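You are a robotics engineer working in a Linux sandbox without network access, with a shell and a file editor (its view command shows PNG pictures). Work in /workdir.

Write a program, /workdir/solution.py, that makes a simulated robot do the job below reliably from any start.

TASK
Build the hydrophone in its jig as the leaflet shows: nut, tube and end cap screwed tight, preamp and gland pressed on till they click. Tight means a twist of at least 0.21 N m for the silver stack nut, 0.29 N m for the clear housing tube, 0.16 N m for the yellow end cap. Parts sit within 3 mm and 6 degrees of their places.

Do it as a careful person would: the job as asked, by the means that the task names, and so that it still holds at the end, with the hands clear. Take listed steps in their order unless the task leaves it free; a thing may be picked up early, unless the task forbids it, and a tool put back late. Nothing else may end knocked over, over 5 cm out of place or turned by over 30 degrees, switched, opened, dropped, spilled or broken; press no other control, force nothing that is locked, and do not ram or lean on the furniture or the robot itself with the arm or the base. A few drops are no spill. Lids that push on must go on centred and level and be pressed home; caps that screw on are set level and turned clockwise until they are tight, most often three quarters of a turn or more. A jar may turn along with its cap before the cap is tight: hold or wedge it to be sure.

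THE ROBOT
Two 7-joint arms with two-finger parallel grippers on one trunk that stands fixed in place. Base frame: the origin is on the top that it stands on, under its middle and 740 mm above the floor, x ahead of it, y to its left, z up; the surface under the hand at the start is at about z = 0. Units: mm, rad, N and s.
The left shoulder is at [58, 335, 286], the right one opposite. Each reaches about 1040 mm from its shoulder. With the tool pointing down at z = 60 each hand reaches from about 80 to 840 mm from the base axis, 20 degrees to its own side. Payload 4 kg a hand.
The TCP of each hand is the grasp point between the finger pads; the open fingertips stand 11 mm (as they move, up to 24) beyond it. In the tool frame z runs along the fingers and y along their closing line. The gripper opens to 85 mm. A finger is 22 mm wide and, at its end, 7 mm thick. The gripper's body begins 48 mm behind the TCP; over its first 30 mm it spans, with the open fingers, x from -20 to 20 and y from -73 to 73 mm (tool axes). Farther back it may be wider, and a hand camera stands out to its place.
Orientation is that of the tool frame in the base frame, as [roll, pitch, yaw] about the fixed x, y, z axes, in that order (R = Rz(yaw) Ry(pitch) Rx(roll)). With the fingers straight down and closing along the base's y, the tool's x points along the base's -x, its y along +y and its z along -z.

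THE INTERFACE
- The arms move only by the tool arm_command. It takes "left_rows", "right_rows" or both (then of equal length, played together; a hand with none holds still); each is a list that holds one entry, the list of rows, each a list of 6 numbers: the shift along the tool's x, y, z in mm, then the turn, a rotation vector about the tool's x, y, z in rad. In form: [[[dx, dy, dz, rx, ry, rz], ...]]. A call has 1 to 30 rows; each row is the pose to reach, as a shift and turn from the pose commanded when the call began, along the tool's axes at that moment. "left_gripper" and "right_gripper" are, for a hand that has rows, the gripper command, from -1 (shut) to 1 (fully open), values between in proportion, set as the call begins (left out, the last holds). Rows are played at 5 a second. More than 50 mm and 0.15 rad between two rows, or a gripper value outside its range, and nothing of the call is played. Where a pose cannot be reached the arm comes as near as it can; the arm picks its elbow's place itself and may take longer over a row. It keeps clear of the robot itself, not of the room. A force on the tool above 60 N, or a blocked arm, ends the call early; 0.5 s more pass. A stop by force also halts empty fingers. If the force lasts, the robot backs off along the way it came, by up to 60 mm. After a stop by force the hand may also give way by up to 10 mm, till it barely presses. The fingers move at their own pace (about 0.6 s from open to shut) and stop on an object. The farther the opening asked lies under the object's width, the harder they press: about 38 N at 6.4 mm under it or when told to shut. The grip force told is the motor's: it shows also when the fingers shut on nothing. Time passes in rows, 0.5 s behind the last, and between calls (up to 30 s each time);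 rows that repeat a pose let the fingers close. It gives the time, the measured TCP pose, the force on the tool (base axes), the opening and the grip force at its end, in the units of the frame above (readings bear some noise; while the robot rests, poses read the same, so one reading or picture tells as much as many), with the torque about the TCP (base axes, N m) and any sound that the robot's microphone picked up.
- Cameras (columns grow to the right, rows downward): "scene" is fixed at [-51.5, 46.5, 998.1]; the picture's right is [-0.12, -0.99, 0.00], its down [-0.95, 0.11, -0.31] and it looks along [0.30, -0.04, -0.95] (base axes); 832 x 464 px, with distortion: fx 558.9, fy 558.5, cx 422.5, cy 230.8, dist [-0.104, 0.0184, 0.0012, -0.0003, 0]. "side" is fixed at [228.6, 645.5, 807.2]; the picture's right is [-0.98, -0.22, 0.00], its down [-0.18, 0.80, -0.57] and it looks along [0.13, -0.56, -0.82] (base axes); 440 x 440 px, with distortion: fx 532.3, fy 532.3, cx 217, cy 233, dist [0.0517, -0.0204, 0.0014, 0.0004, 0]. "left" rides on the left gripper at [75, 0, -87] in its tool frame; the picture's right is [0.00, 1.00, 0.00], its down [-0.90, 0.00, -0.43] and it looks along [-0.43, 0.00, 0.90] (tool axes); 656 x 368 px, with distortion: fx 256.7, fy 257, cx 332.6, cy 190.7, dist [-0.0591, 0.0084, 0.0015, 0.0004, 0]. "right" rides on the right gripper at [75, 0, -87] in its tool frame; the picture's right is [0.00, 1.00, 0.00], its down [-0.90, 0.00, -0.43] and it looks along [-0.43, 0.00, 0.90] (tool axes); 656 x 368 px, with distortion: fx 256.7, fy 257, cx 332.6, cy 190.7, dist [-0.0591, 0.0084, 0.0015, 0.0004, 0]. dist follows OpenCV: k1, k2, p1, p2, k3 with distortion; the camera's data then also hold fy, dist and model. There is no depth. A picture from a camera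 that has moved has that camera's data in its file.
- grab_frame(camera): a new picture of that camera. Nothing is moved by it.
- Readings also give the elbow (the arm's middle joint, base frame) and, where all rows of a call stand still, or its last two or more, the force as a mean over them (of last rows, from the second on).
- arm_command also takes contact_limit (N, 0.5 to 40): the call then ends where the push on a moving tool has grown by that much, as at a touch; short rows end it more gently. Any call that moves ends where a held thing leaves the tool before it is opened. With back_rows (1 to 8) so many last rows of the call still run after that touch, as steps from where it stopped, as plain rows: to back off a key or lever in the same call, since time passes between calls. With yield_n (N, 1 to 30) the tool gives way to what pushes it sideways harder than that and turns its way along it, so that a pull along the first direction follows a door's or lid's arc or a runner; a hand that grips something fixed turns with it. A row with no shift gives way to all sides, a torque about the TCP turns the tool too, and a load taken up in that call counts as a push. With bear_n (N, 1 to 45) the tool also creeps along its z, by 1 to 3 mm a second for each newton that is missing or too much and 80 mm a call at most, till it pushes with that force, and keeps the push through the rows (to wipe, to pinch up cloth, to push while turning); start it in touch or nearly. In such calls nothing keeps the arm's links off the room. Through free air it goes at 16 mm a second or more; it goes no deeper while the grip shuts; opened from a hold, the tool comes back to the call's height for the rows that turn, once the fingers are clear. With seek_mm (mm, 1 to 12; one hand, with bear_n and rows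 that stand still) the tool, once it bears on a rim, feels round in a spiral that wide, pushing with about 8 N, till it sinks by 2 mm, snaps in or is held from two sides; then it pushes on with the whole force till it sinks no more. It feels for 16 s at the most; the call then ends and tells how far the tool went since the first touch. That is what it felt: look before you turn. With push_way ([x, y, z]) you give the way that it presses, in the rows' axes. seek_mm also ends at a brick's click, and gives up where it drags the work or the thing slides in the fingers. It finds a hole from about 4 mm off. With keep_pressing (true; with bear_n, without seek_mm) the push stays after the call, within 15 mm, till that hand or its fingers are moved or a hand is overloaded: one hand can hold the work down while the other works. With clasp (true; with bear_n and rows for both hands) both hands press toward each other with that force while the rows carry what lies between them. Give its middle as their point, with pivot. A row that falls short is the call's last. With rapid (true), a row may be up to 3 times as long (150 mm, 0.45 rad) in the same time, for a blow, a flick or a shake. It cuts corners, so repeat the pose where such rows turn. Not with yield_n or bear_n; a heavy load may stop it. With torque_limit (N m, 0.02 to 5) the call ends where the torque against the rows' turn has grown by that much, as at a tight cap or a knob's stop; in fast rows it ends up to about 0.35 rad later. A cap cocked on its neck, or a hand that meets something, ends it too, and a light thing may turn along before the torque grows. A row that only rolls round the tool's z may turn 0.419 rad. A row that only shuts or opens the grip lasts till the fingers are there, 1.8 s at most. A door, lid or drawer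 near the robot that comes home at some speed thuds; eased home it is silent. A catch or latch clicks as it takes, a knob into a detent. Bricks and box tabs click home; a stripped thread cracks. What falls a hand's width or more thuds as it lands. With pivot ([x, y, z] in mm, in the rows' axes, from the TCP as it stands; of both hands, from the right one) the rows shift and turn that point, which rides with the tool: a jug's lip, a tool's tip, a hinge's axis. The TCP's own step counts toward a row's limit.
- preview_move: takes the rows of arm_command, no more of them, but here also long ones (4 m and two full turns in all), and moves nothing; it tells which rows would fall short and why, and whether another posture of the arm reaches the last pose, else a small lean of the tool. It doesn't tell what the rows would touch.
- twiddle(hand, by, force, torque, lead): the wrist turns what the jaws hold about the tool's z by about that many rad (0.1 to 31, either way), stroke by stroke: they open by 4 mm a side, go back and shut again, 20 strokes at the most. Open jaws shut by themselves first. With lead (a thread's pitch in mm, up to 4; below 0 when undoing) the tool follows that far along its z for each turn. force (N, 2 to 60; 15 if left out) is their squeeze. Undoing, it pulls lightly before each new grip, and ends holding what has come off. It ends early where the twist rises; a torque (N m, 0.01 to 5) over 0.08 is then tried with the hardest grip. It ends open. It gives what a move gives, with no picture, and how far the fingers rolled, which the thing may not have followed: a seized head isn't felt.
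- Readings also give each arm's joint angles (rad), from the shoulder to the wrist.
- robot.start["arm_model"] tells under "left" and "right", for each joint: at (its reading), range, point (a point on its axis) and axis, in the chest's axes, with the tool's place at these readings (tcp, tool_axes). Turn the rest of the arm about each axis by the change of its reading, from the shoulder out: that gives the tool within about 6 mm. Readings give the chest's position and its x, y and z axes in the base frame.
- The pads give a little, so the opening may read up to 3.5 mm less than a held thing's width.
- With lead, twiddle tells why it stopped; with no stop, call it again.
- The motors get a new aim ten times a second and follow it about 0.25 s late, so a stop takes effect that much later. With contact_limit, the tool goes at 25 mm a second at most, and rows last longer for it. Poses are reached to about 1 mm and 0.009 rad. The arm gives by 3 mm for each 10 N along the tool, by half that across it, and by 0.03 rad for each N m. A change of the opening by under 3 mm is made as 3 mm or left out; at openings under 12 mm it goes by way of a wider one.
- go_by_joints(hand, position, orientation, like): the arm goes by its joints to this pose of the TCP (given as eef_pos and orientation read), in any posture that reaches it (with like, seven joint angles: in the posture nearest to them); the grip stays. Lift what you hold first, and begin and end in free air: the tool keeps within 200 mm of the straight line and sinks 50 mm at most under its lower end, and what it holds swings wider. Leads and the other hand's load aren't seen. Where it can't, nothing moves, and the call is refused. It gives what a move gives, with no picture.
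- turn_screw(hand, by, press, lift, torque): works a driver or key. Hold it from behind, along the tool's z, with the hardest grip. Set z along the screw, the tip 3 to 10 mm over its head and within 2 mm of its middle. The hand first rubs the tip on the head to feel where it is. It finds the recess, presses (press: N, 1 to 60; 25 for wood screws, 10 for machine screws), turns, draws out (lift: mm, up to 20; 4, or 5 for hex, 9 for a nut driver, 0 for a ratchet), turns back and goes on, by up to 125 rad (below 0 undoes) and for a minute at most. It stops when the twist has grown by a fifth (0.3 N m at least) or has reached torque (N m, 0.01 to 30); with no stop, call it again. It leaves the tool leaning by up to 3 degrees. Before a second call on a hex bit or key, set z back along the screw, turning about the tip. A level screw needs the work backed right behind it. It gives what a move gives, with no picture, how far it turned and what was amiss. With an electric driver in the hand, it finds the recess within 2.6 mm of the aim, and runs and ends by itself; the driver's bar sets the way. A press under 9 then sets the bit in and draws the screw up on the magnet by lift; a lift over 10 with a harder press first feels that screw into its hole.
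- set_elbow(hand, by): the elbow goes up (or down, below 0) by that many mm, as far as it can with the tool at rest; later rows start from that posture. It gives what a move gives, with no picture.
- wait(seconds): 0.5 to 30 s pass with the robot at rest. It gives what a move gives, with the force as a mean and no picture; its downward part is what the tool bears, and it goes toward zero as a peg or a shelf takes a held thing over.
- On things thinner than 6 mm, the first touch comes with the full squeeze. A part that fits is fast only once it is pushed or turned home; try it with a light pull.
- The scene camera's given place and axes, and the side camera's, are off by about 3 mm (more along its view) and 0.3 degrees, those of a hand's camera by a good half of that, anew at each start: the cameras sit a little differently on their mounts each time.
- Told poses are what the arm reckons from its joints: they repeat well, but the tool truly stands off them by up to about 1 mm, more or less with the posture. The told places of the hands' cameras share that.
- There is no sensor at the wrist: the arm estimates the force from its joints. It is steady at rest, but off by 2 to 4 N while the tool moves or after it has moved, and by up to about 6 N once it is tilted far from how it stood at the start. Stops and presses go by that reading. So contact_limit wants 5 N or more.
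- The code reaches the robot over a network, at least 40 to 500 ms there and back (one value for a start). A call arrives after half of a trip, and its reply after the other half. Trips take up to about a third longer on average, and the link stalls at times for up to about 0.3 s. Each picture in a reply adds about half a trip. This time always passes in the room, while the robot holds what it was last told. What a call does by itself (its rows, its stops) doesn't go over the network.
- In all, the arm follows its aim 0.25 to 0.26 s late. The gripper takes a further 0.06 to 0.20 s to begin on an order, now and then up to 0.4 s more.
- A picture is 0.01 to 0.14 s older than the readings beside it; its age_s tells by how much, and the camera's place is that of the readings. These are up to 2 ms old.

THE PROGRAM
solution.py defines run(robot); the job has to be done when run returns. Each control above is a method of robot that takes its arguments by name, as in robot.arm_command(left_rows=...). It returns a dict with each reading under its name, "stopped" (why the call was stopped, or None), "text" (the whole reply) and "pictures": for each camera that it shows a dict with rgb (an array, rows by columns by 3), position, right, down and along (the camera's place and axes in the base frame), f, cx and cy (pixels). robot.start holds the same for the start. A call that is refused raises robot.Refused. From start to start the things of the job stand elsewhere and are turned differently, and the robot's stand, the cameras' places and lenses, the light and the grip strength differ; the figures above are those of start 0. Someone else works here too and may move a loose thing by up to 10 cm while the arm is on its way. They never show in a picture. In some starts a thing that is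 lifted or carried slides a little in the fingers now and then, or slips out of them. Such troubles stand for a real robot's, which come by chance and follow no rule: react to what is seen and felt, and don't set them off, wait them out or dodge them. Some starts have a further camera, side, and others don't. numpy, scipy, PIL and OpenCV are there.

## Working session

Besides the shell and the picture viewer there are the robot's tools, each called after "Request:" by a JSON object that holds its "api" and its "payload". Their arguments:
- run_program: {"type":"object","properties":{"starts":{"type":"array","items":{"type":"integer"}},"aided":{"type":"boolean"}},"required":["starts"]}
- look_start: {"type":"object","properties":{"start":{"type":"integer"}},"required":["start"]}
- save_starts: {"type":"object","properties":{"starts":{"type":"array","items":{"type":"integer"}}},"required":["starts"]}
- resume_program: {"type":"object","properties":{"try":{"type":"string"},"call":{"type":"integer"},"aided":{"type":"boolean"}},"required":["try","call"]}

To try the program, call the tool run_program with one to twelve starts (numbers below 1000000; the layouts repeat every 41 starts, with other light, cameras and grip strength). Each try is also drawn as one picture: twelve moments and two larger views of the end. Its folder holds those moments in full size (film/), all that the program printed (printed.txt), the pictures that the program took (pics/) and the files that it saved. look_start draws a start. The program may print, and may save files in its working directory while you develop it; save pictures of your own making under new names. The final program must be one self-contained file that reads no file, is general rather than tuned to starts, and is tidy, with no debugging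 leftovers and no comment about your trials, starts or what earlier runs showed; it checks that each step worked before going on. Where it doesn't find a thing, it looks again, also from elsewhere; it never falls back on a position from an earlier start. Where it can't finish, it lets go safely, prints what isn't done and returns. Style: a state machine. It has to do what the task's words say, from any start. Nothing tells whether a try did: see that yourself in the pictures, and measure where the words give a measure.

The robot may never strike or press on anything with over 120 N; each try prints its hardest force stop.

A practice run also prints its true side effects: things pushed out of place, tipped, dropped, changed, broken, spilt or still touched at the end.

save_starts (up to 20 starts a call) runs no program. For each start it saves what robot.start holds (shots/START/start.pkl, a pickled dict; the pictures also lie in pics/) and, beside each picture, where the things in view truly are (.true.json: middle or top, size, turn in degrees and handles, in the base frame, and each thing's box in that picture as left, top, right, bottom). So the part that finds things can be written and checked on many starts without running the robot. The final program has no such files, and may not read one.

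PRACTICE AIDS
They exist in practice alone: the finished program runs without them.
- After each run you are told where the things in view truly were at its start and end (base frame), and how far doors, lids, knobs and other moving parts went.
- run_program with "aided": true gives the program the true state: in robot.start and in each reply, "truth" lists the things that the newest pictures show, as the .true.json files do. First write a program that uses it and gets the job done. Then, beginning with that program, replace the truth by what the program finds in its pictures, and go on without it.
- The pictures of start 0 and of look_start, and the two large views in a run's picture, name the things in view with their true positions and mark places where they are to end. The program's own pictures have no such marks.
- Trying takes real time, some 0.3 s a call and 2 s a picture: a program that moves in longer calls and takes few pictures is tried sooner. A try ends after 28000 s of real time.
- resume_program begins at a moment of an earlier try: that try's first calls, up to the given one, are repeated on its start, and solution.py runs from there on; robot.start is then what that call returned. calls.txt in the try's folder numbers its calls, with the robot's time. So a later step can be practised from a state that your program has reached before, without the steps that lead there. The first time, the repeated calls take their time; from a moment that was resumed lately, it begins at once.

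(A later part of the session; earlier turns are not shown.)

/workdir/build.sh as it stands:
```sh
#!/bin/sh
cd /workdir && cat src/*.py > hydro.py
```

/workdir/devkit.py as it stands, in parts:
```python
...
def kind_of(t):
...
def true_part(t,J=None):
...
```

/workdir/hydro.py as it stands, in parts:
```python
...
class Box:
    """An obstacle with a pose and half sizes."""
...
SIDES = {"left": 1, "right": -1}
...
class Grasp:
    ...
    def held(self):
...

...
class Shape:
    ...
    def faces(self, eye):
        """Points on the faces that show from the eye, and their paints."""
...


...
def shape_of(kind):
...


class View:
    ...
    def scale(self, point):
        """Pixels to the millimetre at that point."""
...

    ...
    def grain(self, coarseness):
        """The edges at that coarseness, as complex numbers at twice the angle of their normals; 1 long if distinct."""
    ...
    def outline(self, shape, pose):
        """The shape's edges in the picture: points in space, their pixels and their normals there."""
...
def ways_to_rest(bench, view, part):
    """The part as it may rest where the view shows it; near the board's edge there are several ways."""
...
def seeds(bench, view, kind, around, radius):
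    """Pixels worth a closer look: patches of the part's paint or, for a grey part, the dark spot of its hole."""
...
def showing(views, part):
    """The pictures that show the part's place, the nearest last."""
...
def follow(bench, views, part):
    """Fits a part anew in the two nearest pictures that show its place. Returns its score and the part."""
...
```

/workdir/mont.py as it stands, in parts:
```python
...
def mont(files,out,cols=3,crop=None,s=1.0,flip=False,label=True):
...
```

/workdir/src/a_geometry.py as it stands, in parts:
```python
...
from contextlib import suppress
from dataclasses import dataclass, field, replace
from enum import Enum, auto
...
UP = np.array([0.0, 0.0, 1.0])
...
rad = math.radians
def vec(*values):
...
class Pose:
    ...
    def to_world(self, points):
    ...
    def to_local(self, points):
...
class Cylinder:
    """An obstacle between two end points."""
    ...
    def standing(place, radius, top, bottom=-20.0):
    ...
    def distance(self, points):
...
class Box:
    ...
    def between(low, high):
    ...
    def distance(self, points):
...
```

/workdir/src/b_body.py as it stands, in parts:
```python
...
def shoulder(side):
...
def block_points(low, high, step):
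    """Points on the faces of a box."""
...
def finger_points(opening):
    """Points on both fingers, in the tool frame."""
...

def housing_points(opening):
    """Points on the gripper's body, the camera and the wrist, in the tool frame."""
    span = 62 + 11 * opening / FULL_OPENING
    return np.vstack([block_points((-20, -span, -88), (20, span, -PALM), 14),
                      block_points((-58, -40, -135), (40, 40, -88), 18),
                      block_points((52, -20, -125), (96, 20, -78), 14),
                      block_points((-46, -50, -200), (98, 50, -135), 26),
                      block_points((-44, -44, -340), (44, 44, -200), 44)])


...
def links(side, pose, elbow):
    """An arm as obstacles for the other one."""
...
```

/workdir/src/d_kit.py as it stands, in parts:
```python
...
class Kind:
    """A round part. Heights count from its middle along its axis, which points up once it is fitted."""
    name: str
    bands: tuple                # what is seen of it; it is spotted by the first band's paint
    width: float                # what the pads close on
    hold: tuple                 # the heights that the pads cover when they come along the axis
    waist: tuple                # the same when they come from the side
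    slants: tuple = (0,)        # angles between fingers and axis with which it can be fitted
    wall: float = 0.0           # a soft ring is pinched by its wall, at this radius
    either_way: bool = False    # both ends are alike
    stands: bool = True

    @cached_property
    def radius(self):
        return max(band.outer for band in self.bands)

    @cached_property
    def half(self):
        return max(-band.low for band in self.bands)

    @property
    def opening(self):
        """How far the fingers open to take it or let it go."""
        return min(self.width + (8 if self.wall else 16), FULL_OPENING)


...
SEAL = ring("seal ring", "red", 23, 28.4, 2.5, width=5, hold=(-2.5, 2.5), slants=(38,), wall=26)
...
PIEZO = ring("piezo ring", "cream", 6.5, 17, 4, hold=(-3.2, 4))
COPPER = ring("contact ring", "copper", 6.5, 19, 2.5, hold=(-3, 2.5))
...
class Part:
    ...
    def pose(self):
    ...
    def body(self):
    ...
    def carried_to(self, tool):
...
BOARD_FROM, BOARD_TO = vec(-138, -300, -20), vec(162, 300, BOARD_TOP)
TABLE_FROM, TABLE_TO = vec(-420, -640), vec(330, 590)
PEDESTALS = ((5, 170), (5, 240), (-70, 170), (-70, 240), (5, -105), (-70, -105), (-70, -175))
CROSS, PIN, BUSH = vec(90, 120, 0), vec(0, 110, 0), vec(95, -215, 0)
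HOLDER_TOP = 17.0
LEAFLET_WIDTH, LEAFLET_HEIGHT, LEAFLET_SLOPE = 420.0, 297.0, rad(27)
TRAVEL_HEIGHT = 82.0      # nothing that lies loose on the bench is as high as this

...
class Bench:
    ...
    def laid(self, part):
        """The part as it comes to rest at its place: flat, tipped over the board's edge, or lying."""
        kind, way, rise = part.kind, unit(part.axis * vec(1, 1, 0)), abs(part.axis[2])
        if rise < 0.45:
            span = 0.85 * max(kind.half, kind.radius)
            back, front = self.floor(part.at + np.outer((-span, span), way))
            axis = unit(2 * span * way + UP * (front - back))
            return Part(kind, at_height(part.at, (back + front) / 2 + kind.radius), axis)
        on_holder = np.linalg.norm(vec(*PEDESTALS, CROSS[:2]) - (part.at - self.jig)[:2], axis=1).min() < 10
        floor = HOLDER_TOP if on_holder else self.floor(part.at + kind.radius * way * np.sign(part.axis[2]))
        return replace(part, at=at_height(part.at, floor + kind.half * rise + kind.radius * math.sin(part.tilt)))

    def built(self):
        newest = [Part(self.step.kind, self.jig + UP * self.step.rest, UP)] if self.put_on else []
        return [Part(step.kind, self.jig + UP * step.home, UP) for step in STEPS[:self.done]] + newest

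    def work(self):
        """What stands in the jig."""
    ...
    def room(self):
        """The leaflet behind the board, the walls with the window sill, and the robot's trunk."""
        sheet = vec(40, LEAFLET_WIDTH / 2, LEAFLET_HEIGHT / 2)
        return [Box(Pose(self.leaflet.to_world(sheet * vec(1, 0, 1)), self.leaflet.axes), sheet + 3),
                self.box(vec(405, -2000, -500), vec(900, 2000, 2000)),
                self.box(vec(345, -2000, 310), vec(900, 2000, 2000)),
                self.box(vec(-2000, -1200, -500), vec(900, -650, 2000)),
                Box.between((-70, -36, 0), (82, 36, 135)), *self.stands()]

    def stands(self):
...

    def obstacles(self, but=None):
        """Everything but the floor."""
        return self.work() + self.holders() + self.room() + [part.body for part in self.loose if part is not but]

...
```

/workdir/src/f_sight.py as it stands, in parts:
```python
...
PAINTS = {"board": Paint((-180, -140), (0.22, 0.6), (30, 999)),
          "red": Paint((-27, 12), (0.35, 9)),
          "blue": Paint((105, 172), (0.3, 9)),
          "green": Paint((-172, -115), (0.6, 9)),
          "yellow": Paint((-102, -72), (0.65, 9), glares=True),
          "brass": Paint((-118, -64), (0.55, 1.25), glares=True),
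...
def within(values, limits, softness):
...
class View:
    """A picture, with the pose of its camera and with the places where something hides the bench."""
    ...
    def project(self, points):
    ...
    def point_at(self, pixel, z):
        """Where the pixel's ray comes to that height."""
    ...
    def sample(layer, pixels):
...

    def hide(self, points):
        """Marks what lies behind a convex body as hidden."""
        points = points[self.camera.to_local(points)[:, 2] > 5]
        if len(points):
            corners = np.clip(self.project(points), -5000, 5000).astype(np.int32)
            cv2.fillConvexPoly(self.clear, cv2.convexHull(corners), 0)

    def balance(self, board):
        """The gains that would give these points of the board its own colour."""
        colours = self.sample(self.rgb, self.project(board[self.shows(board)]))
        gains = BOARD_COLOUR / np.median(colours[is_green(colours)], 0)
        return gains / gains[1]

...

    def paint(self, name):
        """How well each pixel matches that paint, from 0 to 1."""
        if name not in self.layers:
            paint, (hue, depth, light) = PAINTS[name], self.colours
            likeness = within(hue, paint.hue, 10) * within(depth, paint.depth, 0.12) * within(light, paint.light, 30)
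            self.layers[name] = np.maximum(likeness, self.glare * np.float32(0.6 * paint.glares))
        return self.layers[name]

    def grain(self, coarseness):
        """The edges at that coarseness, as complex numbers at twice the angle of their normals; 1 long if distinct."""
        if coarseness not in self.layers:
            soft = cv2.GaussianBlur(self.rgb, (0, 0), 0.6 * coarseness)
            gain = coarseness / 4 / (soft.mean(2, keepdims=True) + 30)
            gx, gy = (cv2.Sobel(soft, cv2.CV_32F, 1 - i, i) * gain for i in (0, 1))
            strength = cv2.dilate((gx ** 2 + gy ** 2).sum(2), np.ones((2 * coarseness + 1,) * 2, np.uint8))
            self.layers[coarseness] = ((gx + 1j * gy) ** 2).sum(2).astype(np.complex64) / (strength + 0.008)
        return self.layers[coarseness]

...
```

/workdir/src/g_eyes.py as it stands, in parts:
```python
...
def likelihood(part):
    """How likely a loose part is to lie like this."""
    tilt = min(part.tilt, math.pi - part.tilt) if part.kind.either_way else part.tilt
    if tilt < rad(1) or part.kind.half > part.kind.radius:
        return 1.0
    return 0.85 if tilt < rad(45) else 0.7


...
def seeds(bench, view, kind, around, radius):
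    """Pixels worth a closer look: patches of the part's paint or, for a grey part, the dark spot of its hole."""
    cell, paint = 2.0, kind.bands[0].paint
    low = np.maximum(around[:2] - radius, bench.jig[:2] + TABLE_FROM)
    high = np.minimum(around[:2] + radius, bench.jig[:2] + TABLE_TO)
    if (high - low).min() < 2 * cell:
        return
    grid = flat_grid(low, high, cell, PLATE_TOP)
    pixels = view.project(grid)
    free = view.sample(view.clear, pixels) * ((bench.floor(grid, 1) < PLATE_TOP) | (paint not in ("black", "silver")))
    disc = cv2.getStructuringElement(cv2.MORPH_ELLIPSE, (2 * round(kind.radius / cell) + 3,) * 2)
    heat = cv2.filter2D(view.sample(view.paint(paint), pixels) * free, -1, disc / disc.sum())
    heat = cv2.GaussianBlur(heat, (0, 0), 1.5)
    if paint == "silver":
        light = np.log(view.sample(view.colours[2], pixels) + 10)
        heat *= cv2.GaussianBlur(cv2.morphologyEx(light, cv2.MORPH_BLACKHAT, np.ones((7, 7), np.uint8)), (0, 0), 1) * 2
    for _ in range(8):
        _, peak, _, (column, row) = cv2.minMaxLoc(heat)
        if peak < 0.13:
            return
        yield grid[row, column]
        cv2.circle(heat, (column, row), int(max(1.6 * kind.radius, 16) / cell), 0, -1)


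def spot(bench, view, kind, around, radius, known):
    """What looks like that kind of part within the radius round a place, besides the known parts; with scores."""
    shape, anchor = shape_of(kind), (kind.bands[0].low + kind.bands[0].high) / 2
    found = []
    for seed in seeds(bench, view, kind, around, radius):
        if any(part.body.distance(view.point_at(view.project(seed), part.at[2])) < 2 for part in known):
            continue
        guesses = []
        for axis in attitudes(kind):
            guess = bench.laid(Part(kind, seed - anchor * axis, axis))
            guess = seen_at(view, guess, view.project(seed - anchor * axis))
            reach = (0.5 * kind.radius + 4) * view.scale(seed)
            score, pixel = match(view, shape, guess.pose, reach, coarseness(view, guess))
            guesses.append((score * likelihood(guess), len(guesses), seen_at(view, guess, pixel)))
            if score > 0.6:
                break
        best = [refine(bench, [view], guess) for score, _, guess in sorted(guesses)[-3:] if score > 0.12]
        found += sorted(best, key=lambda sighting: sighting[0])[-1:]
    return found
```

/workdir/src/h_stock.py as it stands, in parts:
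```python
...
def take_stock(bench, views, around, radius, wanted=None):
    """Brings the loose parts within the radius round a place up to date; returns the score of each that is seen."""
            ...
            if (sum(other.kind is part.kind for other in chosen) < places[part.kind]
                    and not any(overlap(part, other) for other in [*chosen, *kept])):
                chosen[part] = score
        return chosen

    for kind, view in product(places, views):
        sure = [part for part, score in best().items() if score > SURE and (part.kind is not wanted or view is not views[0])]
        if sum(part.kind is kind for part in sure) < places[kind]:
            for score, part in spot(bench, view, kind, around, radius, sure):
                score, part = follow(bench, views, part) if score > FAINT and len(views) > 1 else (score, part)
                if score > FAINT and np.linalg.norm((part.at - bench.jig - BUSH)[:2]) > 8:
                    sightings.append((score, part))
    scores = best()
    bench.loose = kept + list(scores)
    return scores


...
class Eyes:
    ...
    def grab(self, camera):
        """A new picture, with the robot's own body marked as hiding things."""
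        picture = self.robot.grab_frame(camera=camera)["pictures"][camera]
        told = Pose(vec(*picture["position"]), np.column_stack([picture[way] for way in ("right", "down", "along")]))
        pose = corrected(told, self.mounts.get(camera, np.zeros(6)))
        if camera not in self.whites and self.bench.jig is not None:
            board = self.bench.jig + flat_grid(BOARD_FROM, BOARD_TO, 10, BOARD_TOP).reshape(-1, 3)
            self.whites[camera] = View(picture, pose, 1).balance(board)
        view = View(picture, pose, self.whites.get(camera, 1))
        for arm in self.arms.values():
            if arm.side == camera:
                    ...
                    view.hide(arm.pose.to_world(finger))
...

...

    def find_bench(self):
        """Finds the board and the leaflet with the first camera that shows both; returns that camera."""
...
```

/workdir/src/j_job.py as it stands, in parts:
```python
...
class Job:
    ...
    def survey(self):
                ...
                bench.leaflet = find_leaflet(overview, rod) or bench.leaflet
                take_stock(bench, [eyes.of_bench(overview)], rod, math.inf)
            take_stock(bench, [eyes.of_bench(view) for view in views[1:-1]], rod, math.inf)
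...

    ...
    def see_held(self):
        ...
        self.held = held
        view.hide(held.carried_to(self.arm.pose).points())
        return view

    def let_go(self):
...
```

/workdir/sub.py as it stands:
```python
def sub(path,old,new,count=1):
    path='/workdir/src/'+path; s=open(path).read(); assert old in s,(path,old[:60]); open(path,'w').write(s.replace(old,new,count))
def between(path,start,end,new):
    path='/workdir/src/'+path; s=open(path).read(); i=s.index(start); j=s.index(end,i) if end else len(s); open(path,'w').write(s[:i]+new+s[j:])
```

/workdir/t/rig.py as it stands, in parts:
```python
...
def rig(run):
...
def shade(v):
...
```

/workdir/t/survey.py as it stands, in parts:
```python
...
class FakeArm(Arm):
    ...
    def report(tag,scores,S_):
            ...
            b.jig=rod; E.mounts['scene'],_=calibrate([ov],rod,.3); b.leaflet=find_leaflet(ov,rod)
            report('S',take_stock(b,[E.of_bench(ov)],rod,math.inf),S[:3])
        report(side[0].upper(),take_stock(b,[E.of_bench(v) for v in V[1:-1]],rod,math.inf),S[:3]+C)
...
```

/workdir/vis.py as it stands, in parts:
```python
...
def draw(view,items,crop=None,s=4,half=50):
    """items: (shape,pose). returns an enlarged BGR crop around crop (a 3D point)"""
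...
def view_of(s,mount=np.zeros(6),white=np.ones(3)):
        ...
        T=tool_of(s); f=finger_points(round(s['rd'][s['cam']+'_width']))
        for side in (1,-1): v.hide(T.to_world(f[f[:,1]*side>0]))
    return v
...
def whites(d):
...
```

View /workdir/v/a.png

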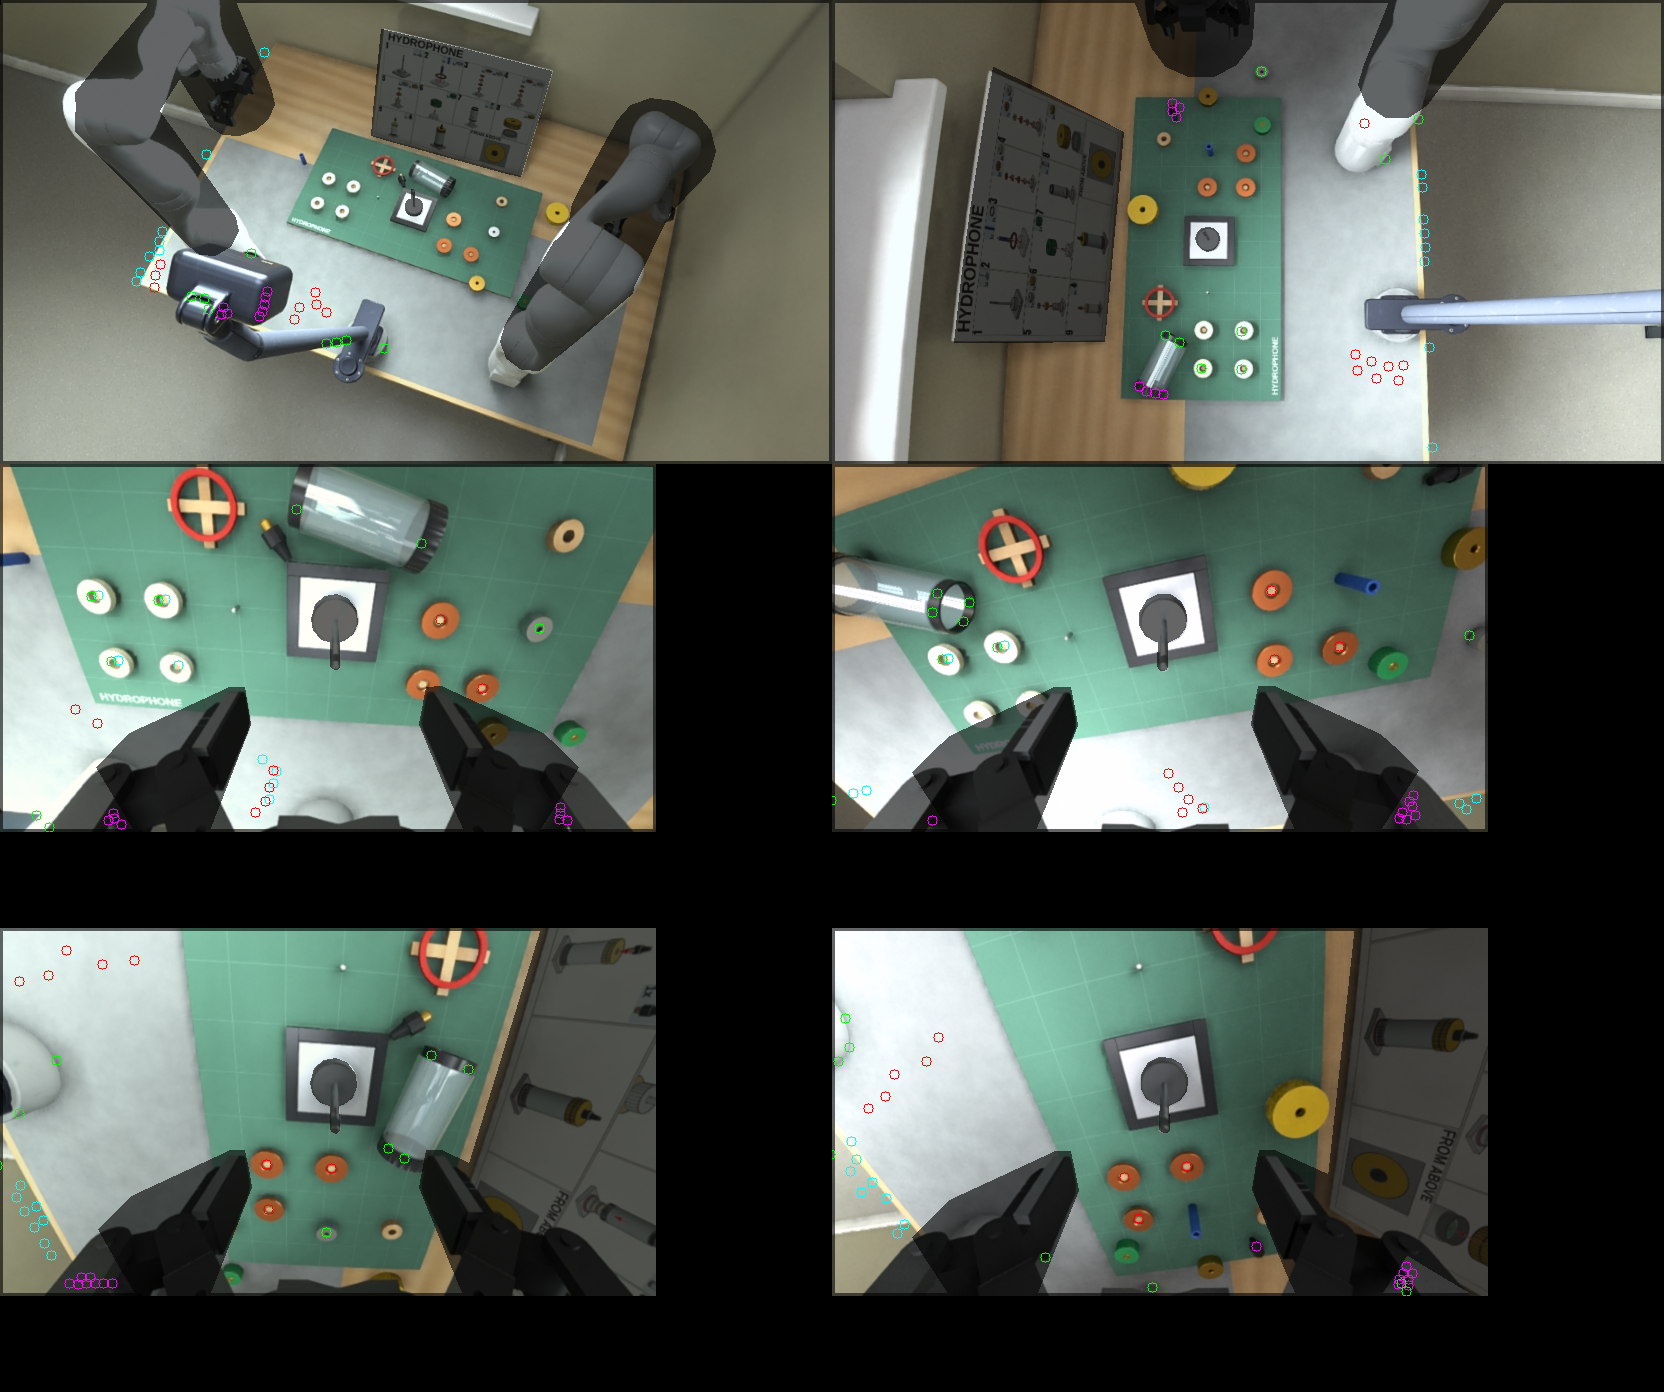

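```bash
cd /workdir && export OMP_NUM_THREADS=1; python - <<'E'
from sub import *
between('f_sight.py','    def hide(','    def balance','''    def without(self, hulls):
        """The same picture, with what lies behind these convex sets of points marked as hidden."""
        view = copy(self)
        view.clear = self.clear.copy()
        for points in hulls:
            points = points[self.camera.to_local(points)[:, 2] > 5]
            if len(points):
                corners = np.clip(self.project(points), -5000, 5000).astype(np.int32)
                cv2.fillConvexPoly(view.clear, cv2.convexHull(corners), 0)
        return view

''')
between('f_sight.py','    @cached_property\n    def colours','    def grain','''    def paint(self, name):
        """How well each pixel matches that paint, from 0 to 1."""
        if "hue" not in self.layers:
            red, green, blue = cv2.split(np.log(self.rgb + 8))
            self.layers.update(hue=np.degrees(np.arctan2(blue - green, red - green)),
                               depth=np.hypot(red - green, blue - green), light=self.rgb.max(2))
        if name not in self.layers:
            paint, layers = PAINTS[name], self.layers
            likeness = (within(layers["hue"], paint.hue, 10) * within(layers["depth"], paint.depth, 0.12)
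                        * within(layers["light"], paint.light, 30))
            layers[name] = np.maximum(likeness, self.glare * np.float32(0.6 * paint.glares))
        return self.layers[name]

''')
sub('a_geometry.py','from dataclasses','from copy import copy\nfrom dataclasses')
between('g_eyes.py','''    disc = cv2.getStructuringElement''','def spot','''    likeness = view.sample(view.paint(paint), pixels)

    def mean_within(reach, layer):
        disc = cv2.getStructuringElement(cv2.MORPH_ELLIPSE, (2 * round(reach / cell) + 1,) * 2)
        return cv2.filter2D(layer, -1, disc / disc.sum())

    heat = mean_within(kind.radius + 2, likeness * free)
    if paint == "silver":
        light = np.log(view.sample(view.layers["light"], pixels) + 10)
        heat *= cv2.GaussianBlur(cv2.morphologyEx(light, cv2.MORPH_BLACKHAT, np.ones((7, 7), np.uint8)), (0, 0), 1) * 2
    else:
        heat = cv2.GaussianBlur(heat - mean_within(2 * kind.radius + 14, likeness), (0, 0), 1.5)
    for _ in range(6):
        _, peak, _, (column, row) = cv2.minMaxLoc(heat)
        if peak < 0.11:
            return
        yield grid[row, column]
        cv2.circle(heat, (column, row), int(max(1.6 * kind.radius, 20) / cell), 0, -1)


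''')
sub('g_eyes.py','''def spot(bench, view, kind, around, radius, known):
    """What looks like that kind of part within the radius round a place, besides the known parts; with scores."""''','''def spot(bench, view, kind, around, radius):
    """What looks like that kind of part within the radius round a place, each with its score."""''')
sub('g_eyes.py','''        if any(part.body.distance(view.point_at(view.project(seed), part.at[2])) < 2 for part in known):
            continue
''','')
sub('g_eyes.py','return 0.85 if tilt < rad(45) else 0.7','return 0.85 if tilt < rad(45) else 0.65')
sub('h_stock.py','spot(bench, view, kind, around, radius, sure)','spot(bench, view.without(part.points() for part in sure), kind, around, radius)')
between('h_stock.py','        view = View(picture, pose, self.whites','    def find_bench','''        hulls = []
        for arm in self.arms.values():
            if arm.side == camera:
                hulls += [arm.pose.to_world(half) for half in jaw_points(arm.width)]
            else:
                hulls += [link.points(40) for link in arm.links()]
        return View(picture, pose, self.whites.get(camera, 1)).without(hulls)

    def of_bench(self, view):
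        """The picture with the leaflet, the work and the robot's stands marked as hiding things."""
        sheet = block_points((0, -LEAFLET_WIDTH / 2 - 3, 0), (1, LEAFLET_WIDTH / 2 + 3, LEAFLET_HEIGHT + 10), 40)
        bodies = [body.points() for body in self.bench.work() + self.bench.stands()]
        return view.without([self.bench.leaflet.to_world(sheet)] + bodies)

''')
sub('b_body.py','''def housing_points(''','''def jaw_points(opening):
    """For each finger, points round it and round its links."""
    finger = np.split(finger_points(round(opening)), 2)[0]
    link = block_points((-19, opening / 2, -75), (19, 52 + opening / 4, -50), 40)
    return [points * vec(1, side, 1) for points in (finger, link) for side in (1, -1)]


def housing_points(''')
sub('j_job.py','''        view.hide(held.carried_to(self.arm.pose).points())
        return view
''','''        return view.without([held.carried_to(self.arm.pose).points()])
''')
sub('d_kit.py','vec(-420, -640)','vec(-385, -630)')
sub('d_kit.py','''CROSS, PIN, BUSH =''','''CROSS, PIN, BUSH =''')
sub('d_kit.py','''    def built(self):''','''    def on_holders(self):
        """The rings as they lie on the holders that the board has for them."""
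        places = [(SEAL, *CROSS[:2])] + [(PIEZO if y > 0 else COPPER, x, y) for x, y in PEDESTALS]
        return [Part(kind, self.jig + vec(x, y, HOLDER_TOP + kind.half), UP) for kind, x, y in places]

    def built(self):''')
sub('j_job.py','''                take_stock(bench, [eyes.of_bench(overview)]''','''                bench.loose = bench.on_holders()
                take_stock(bench, [eyes.of_bench(overview)]''')
sub('../vis.py','''        for side in (1,-1): v.hide(T.to_world(f[f[:,1]*side>0]))''','''        v=v.without(T.to_world(f[f[:,1]*side>0]) for side in (1,-1))''')
sub('../t/survey.py',"            report('S'","            b.loose=b.on_holders(); report('S'")
E
./build.sh; (A=0 N=2 python - < t/survey.py > /tmp/s0.txt 2>&1 & A=1 N=2 python - < t/survey.py > /tmp/s1.txt 2>&1; wait; cat /tmp/s0.txt /tmp/s1.txt)
```

```text
0 S[4s] contac(0.72) e9 a0 piezo (0.43) e3 a22 piezo (0.43) e6 a19 stack (0.28) e461 a22 MISS tail w,preamp,end ca,cable  | L[10s]  MISS tail w,preamp,end ca | R[14s] contac(0.65) e11 a0 MISS preamp,end ca
13 S[3s] contac(0.73) e9 a0 tail w(0.70) e10 a0 piezo (0.57) e8 a0 preamp(0.35) e1 a180 cable (0.28) e10 a90 | L[6s]  | R[12s] 
42 S[3s] contac(0.73) e9 a0 contac(0.73) e9 a0 piezo (0.65) e9 a0 seal r(0.55) e10 a0 preamp(0.37) e2 a180 MISS stack ,cable  | L[8s]  | R[11s] 
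44 S[3s] contac(0.72) e9 a0 contac(0.70) e9 a0 seal r(0.59) e9 a0 piezo (0.55) e8 a0 MISS sleeve,cable  | L[7s] cable (0.26) e282 a0 MISS sleeve | R[11s] cable (0.00) e282 a0
46 S[3s] contac(0.71) e9 a0 contac(0.70) e9 a0 stack (0.66) e5 a21 seal r(0.57) e9 a0 preamp(0.49) e10 a0 MISS housin,cable  | L[9s]  MISS housin | R[13s]  MISS housin
49 S[3s] contac(0.72) e9 a0 stack (0.35) e614 a82 preamp(0.33) e2 a180 | L[4s] stack (0.00) e614 a82 | R[13s] stack (0.00) e614 a82
51 S[7s] contac(0.60) e10 a0 end ca(0.55) e7 a2 contac(0.54) e10 a0 contac(0.51) e10 a0 MISS housin,cable  | L[17s]  MISS housin | R[29s]  MISS housin
53 S[7s] piezo (0.66) e8 a0 contac(0.63) e9 a0 contac(0.62) e9 a0 contac(0.58) e9 a0 seal r(0.52) e9 a0 preamp(0.32) e3 a180 MISS cable  | L[13s]  MISS cable  | R[28s] stack (0.41) e118 a31 MISS tail w,cable 
7 S[3s] contac(0.79) e9 a0 piezo (0.71) e9 a0 contac(0.71) e9 a0 stack (0.66) e5 a19 seal r(0.51) e9 a0 MISS preamp,cable  | L[9s]  MISS preamp,cable  | R[13s]  MISS preamp
17 S[4s] piezo (0.64) e9 a0 piezo (0.56) e9 a0 MISS preamp,cable  | L[8s]  MISS cable  | R[14s] sleeve(0.41) e8 a2
43 S[3s]  MISS cable  | L[7s]  | R[11s] 
45 S[4s] piezo (0.42) e6 a21 contac(0.37) e280 a0 housin(0.32) e8 a1 preamp(0.27) e2 a180 MISS cable  | L[10s]  | R[15s] 
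47 S[4s] contac(0.69) e9 a0 stack (0.66) e5 a20 contac(0.64) e9 a0 piezo (0.48) e9 a0 piezo (0.46) e9 a0 piezo (0.41) e9 a0 MISS sleeve,preamp,cable  | L[7s] sleeve(0.31) e25 a87 | R[15s] piezo (0.46) e457 a33 sleeve(0.28) e25 a86
50 S[4s] contac(0.77) e9 a0 stack (0.66) e5 a19 piezo (0.51) e8 a0 MISS cable  | L[13s]  MISS cable  | R[22s] contac(0.59) e10 a0
52 S[5s] tail w(0.52) e8 a29 MISS sleeve,cable  | L[11s]  | R[17s] 
54 S[6s] contac(0.74) e9 a0 MISS cable  | L[16s]  | R[26s] 
```

```bash
cd /workdir && export OMP_NUM_THREADS=1; python - <<'E'
from rig import *
d,b,E,grab=rig('025_start42'); v=E.of_bench(grab(d['shots'][0]))
for p in b.on_holders():
    sc,q=follow(b,[v],p); print(p.kind.name,(q.at-p.at).round(1),round(sc,2),[round(w.at[2],1) for w in ways_to_rest(b,v,p)])
print([(t['name'],t['centre']) for t in d['shots'][0]['truth'] if 'ring' in t['name']])
ims=[]
for run,kinds in (('024_start0',(PREAMP,CAP,WEIGHT)),('025_start46',(TUBE,)),('025_start51',(TUBE,)),('024_start7',(PREAMP,)),('025_start53',(WEIGHT,GLAND))):
    d,b,E,grab=rig(run); v=E.of_bench(grab(d['shots'][0])); im=shade(v)
    for k in kinds:
        for q in seeds(b,v,k,b.jig,math.inf): cv2.circle(im,tuple(v.project(q).astype(int)),5,(255,0,255),1)
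        print(run,k.name,[(round(float(s),2),p.at.round().tolist()) for s,p in spot(b,v,k,b.jig,math.inf)],[t['centre'] for s in d['shots'] for t in s['truth'] if kind_of(t) is k][:1])
    ims.append(im)
mont(ims,'v/a.png',cols=2)
E
```

```text
seal ring [0. 0. 0.] 0.0 [np.float64(19.5), np.float64(11.5)]
piezo ring [0. 0. 0.] 0.0 [np.float64(21.0), np.float64(13.0)]
piezo ring [0. 0. 0.] 0.0 [np.float64(21.0), np.float64(13.0)]
piezo ring [0. 0. 0.] 0.0 [np.float64(21.0), np.float64(13.0)]
piezo ring [0. 0. 0.] 0.0 [np.float64(21.0), np.float64(13.0)]
contact ring [0. 0. 0.] 0.0 [np.float64(19.5), np.float64(11.5)]
contact ring [0. 0. 0.] 0.0 [np.float64(19.5), np.float64(11.5)]
contact ring [0. 0. 0.] 0.0 [np.float64(19.5), np.float64(11.5)]
[('red seal ring', [395.0, 80.0, 20.0]), ('cream piezo ring', [310.0, 130.0, 21.0]), ('copper contact ring', [235.0, -145.0, 20.0]), ('cream piezo ring', [310.0, 200.0, 21.0]), ('copper contact ring', [235.0, -215.0, 20.0]), ('cream piezo ring', [235.0, 130.0, 21.0]), ('copper contact ring', [310.0, -145.0, 20.0]), ('cream piezo ring', [235.0, 200.0, 21.0])]
024_start0 preamp [] [[170.0, -245.0, 16.0]]
024_start0 end cap [] [[401.0, -152.0, 20.0]]
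024_start0 tail weight [] [[290.0, -311.0, 7.0]]
025_start46 housing tube [] [[484.0, 176.0, 35.0]]
025_start51 housing tube [] [[505.0, 256.0, 36.0]]
024_start7 preamp [] [[92.0, -171.0, 9.0]]
025_start53 tail weight [] [[171.0, -393.0, 15.0]]
025_start53 cable gland [] [[453.0, -352.0, 18.0]]
```

View /workdir/v/a.png

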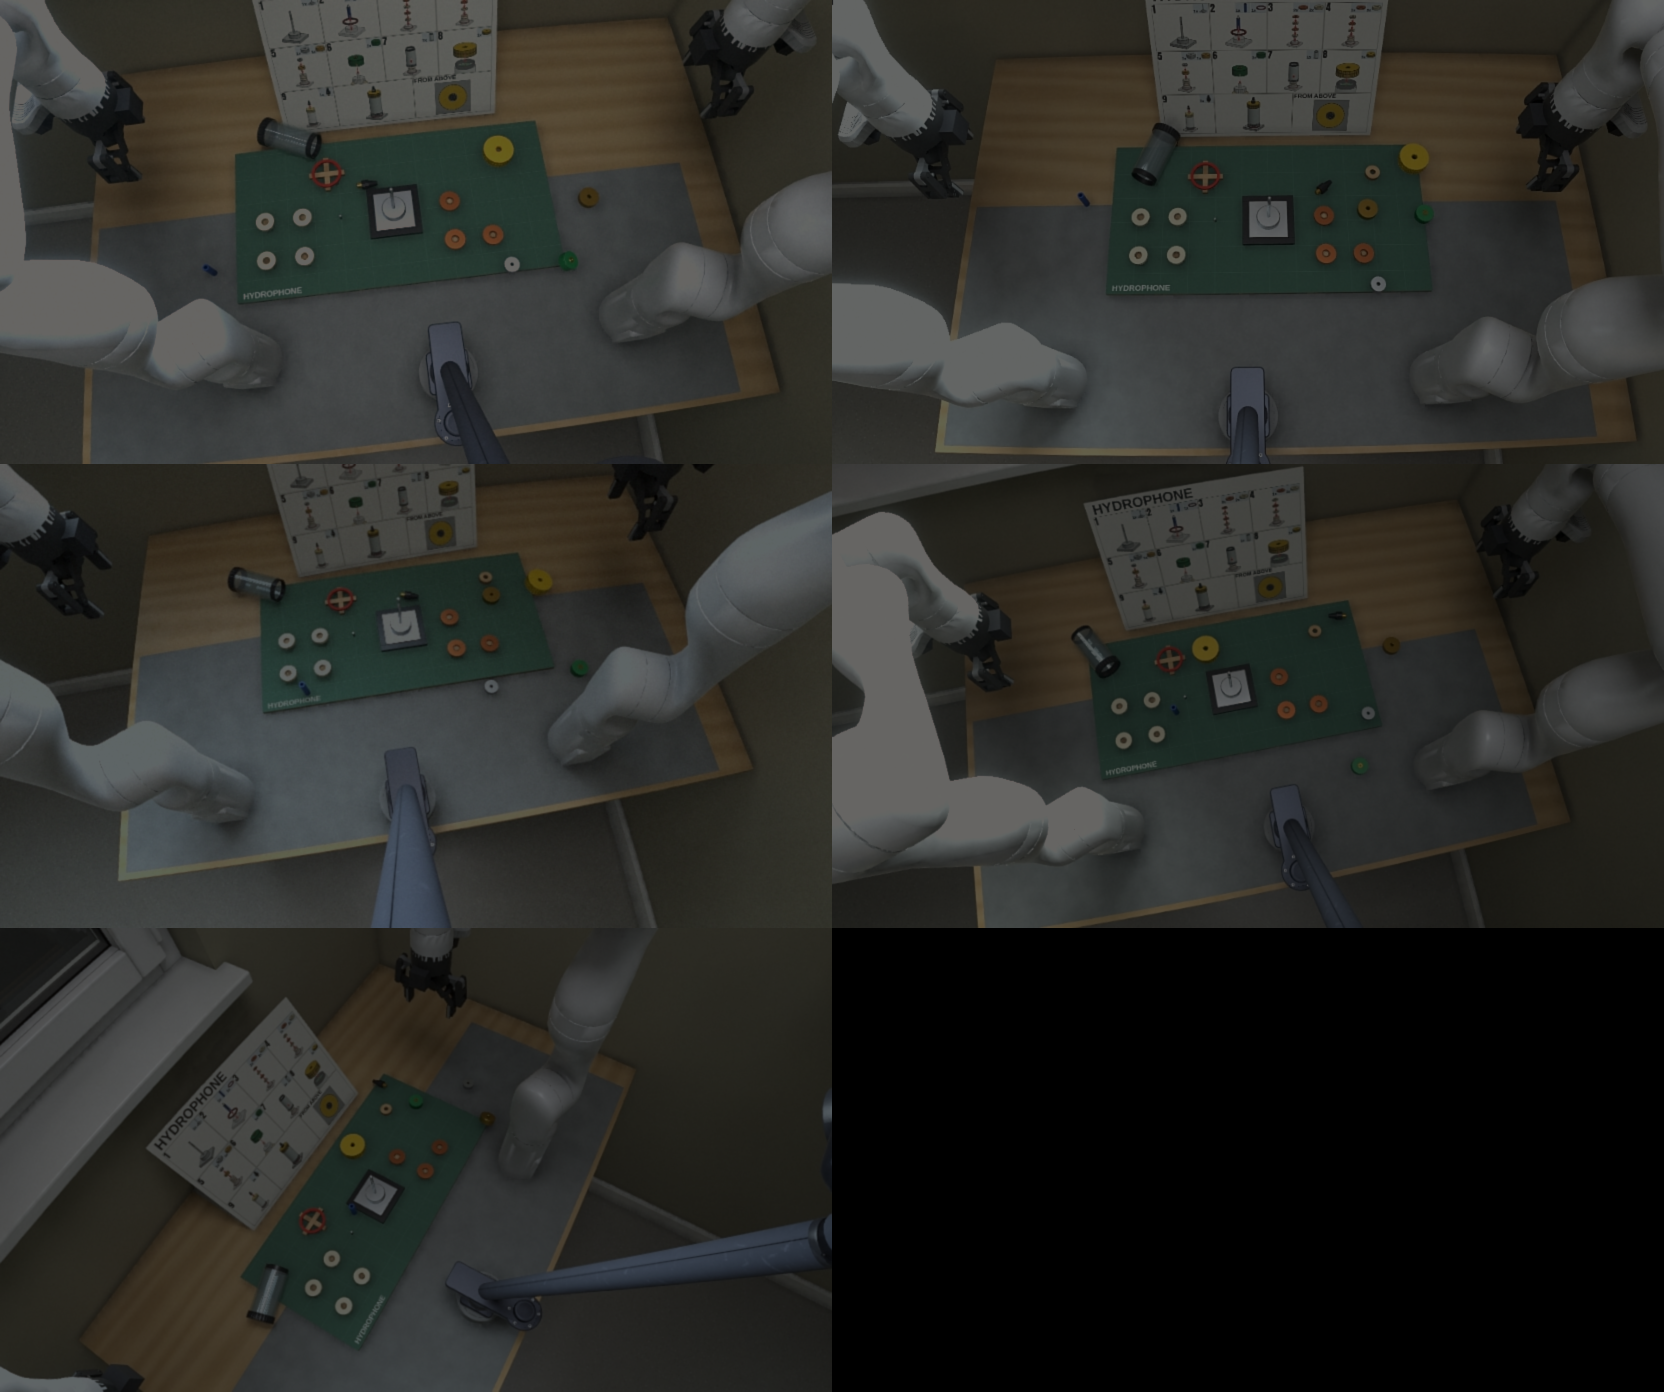

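```bash
cd /workdir && export OMP_NUM_THREADS=1; python - <<'E'
from sub import *
between('d_kit.py','''                Box.between((-70, -36, 0)''','    def obstacles','''                Cylinder(vec(-20, 0, 100), self.mast_top, 28), Box.between((-70, -36, 0), (82, 36, 135)), *STANDS]

''')
sub('d_kit.py','''TRAVEL_HEIGHT = 82''','''STANDS = (Cylinder.standing(0 * UP, 58, 60), *(Cylinder.standing(shoulder(side), 56, 340) for side in SIDES))
TRAVEL_HEIGHT = 82''')
sub('h_stock.py','self.bench.work() + self.bench.stands()]','(*self.bench.work(), *STANDS)]')
sub('d_kit.py','axis=1).min() < 10','axis=1).min() < kind.radius')
E
./build.sh; (A=0 N=2 python - < t/survey.py > /tmp/s0.txt 2>&1 & A=1 N=2 python - < t/survey.py > /tmp/s1.txt 2>&1; wait; cat /tmp/s0.txt /tmp/s1.txt)
```

```text
0 S[5s] stack (0.65) e5 a18 piezo (0.43) e6 a22 piezo (0.43) e6 a19 preamp(0.28) e7 a150 MISS end ca,cable  | L[11s] preamp(0.11) e7 a150 MISS end ca | R[16s] preamp(0.00) e7 a150 MISS end ca
13 S[5s] tail w(0.70) e10 a0 preamp(0.35) e1 a180 cable (0.28) e10 a90 | L[9s]  | R[16s] 
42 S[4s] preamp(0.37) e2 a180 MISS stack ,cable  | L[11s]  | R[15s] 
44 S[4s] sleeve(0.30) e10 a0 MISS cable  | L[9s] sleeve(0.00) e10 a0 cable (0.26) e282 a0 | R[13s] cable (0.00) e282 a0
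46 S[5s] stack (0.66) e5 a21 preamp(0.49) e10 a0 MISS housin,cable  | L[16s]  MISS housin | R[26s]  MISS housin
49 S[8s] stack (0.33) e613 a82 preamp(0.33) e2 a180 | L[9s] stack (0.00) e613 a82 | R[18s] stack (0.00) e613 a82
51 S[9s] end ca(0.55) e7 a2 piezo (0.44) e10 a0 piezo (0.44) e9 a0 MISS cable  | L[20s]  | R[31s] 
53 S[6s] preamp(0.32) e3 a180 MISS cable  | L[13s]  MISS cable  | R[26s] stack (0.41) e118 a31 MISS tail w,cable 
7 S[5s] stack (0.66) e5 a19 preamp(0.24) e2 a180 MISS cable  | L[12s] preamp(0.00) e2 a180 MISS cable  | R[17s] preamp(0.00) e2 a180
17 S[5s]  MISS preamp,cable  | L[10s]  MISS cable  | R[18s] sleeve(0.41) e8 a2
43 S[5s]  MISS cable  | L[10s]  | R[16s] 
45 S[6s] piezo (0.42) e6 a21 contac(0.34) e278 a0 housin(0.32) e8 a1 preamp(0.27) e2 a180 MISS cable  | L[14s]  | R[24s] 
47 S[10s] stack (0.66) e5 a20 contac(0.29) e350 a0 MISS preamp,cable  | L[14s] sleeve(0.31) e25 a87 | R[25s] piezo (0.46) e457 a33 sleeve(0.28) e25 a86
50 S[7s] stack (0.66) e5 a19 MISS cable  | L[19s]  MISS cable  | R[29s] 
52 S[7s] tail w(0.52) e8 a29 MISS sleeve,cable  | L[13s]  | R[19s] 
54 S[4s]  MISS cable  | L[11s]  | R[16s] 
```

```bash
cd /workdir && export OMP_NUM_THREADS=1; cat >> rig.py <<'E'
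def breakdown(v,p):
    sh=shape_of(p.kind); _,px,n=v.outline(sh,p.pose); c=v.sample(v.clear,px)
    g=v.grain(1); gg=g[np.clip(px[:,1].round().astype(int),0,g.shape[0]-1),np.clip(px[:,0].round().astype(int),0,g.shape[1]-1)]
    out=f'edge {(gg*(n@[1,-1j])**2*c).real.sum()/max(c.sum(),1):.2f} clear {c.mean():.2f}'
    pts,paints=sh.faces(p.pose.to_local(v.camera.at))
    for a in set(paints):
        q=v.project(p.pose.to_world(pts[paints==a])); L=v.paint(a)
        out+=f' {a} {v.sample(L,q).mean():.2f} (h{np.median(v.sample(v.layers["hue"],q)):.0f} d{np.median(v.sample(v.layers["depth"],q)):.2f} l{np.median(v.sample(v.layers["light"],q)):.0f})'
    return out
def crop(v,p,size=220):
    h=int(shape_of(p.kind).size*v.scale(p.at)*0.7)+6
    return cv2.resize(draw(v,[(shape_of(p.kind),p.pose)],p.at,s=max(2,round(size/2/h)),half=h),(size,size))
E
python - <<'E'
from rig import *
ims=[]
for run,k in (('024_start0',CAP),('025_start46',TUBE),('025_start53',WEIGHT),('025_start53',GLAND),('025_start49',NUT),('025_start44',GLAND)):
    d,b,E,grab=rig(run); p=[true_part(t,d['J']) for s in d['shots'] for t in s['truth'] if kind_of(t) is k][0]
    V=[E.of_bench(grab(s)) for s in d['shots'] if s['tag'] in('scene','cal1','cal2','cal3','cal4')]
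    V=[V[0]]+showing(V[1:],p)[-2:]
    for v in V:
        sc,q=follow(b,[v],p)
        print(run[9:],k.name,round(sc,2),breakdown(v,q),'seeds',[round(np.linalg.norm(v.project(s)-v.project(p.at))/v.scale(p.at)) for s in seeds(b,v,k,b.jig,math.inf)],[(round(float(s),2),round(np.linalg.norm(x.at-p.at))) for s,x in spot(b,v,k,b.jig,math.inf)])
        ims.append(crop(v,q))
mont(ims,'v/a.png',cols=6)
E
```

```text
0 end cap 0.71 edge 0.75 clear 1.00 yellow 0.97 (h-83 d1.18 l269) seeds [1, 195, 386] [(0.71, 1)]
0 end cap 0.76 edge 0.77 clear 1.00 yellow 1.00 (h-84 d1.37 l226) seeds [5, 114, 452, 368] [(0.76, 2)]
0 end cap 0.74 edge 0.74 clear 0.76 yellow 0.97 (h-84 d1.03 l132) seeds [4] [(0.74, 1)]
46 housing tube 0.35 edge 0.46 clear 0.85 black 0.86 (h-58 d0.05 l42) clear 0.99 (h-141 d0.14 l116) seeds [48, 340] [(0.19, 4)]
46 housing tube 0.17 edge 0.46 clear 0.61 black 0.78 (h-127 d0.11 l35) clear 0.83 (h-148 d0.14 l151) seeds [178, 79, 50, 391] [(0.2, 5)]
53 tail weight 0.32 edge 0.47 clear 1.00 brass 0.82 (h-75 d0.72 l79) seeds [328, 1, 352, 357, 576, 492] [(0.26, 322), (0.35, 5), (0.22, 342), (0.22, 342), (0.15, 546), (0.15, 481)]
53 tail weight 0.4 edge 0.53 clear 1.00 brass 0.91 (h-76 d0.87 l90) seeds [321, 3, 595, 517, 480, 553] [(0.15, 341), (0.42, 2), (0.11, 488), (0.1, 545)]
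53 tail weight 0.36 edge 0.47 clear 1.00 brass 0.88 (h-76 d0.90 l78) seeds [312, 3, 278, 277] [(0.21, 325), (0.36, 3), (0.15, 313)]
53 cable gland 0.04 edge 0.22 clear 1.00 black 0.64 (h-127 d0.25 l47) brass 0.00 (h-59 d0.17 l35) seeds [2, 659, 295, 666, 529, 537] [(0.28, 608), (0.26, 614), (0.12, 511)]
49 stack nut 0.0 edge 0.42 clear 0.10 silver 1.00 (h-126 d0.02 l101) seeds [400, 650, 635, 595, 529, 720] [(0.28, 640), (0.17, 650), (0.28, 607), (0.29, 533), (0.23, 758)]
49 stack nut 0.11 edge 0.11 clear 0.97 silver 0.95 (h-136 d0.05 l39) seeds [161, 312, 112, 14, 335, 832] [(0.28, 155), (0.23, 318), (0.28, 118), (0.25, 50), (0.32, 329)]
49 stack nut 0.36 edge 0.36 clear 1.00 silver 1.00 (h-87 d0.08 l95) seeds [692, 636, 550, 663, 581, 673] [(0.23, 675), (0.3, 594), (0.3, 534), (0.12, 682), (0.29, 530), (0.22, 677)]
44 cable gland 0.0 edge 0.09 clear 1.00 black 0.40 (h-121 d0.28 l77) brass 0.00 (h-158 d0.34 l96) seeds [3, 438, 447, 462, 425, 528] [(0.17, 459), (0.13, 424)]
44 cable gland 0.0 edge 0.04 clear 1.00 black 0.29 (h-157 d0.40 l126) brass 0.08 (h-159 d0.35 l98) seeds [9, 282, 289, 294, 238, 355] [(0.36, 8), (0.13, 480), (0.19, 441), (0.11, 580)]
44 cable gland 0.0 edge 0.09 clear 0.64 black 0.39 (h0 d0.03 l48) brass 0.00 (h-158 d0.37 l113) seeds [287, 5, 294, 322, 301, 300] [(0.17, 449), (0.14, 499)]
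```

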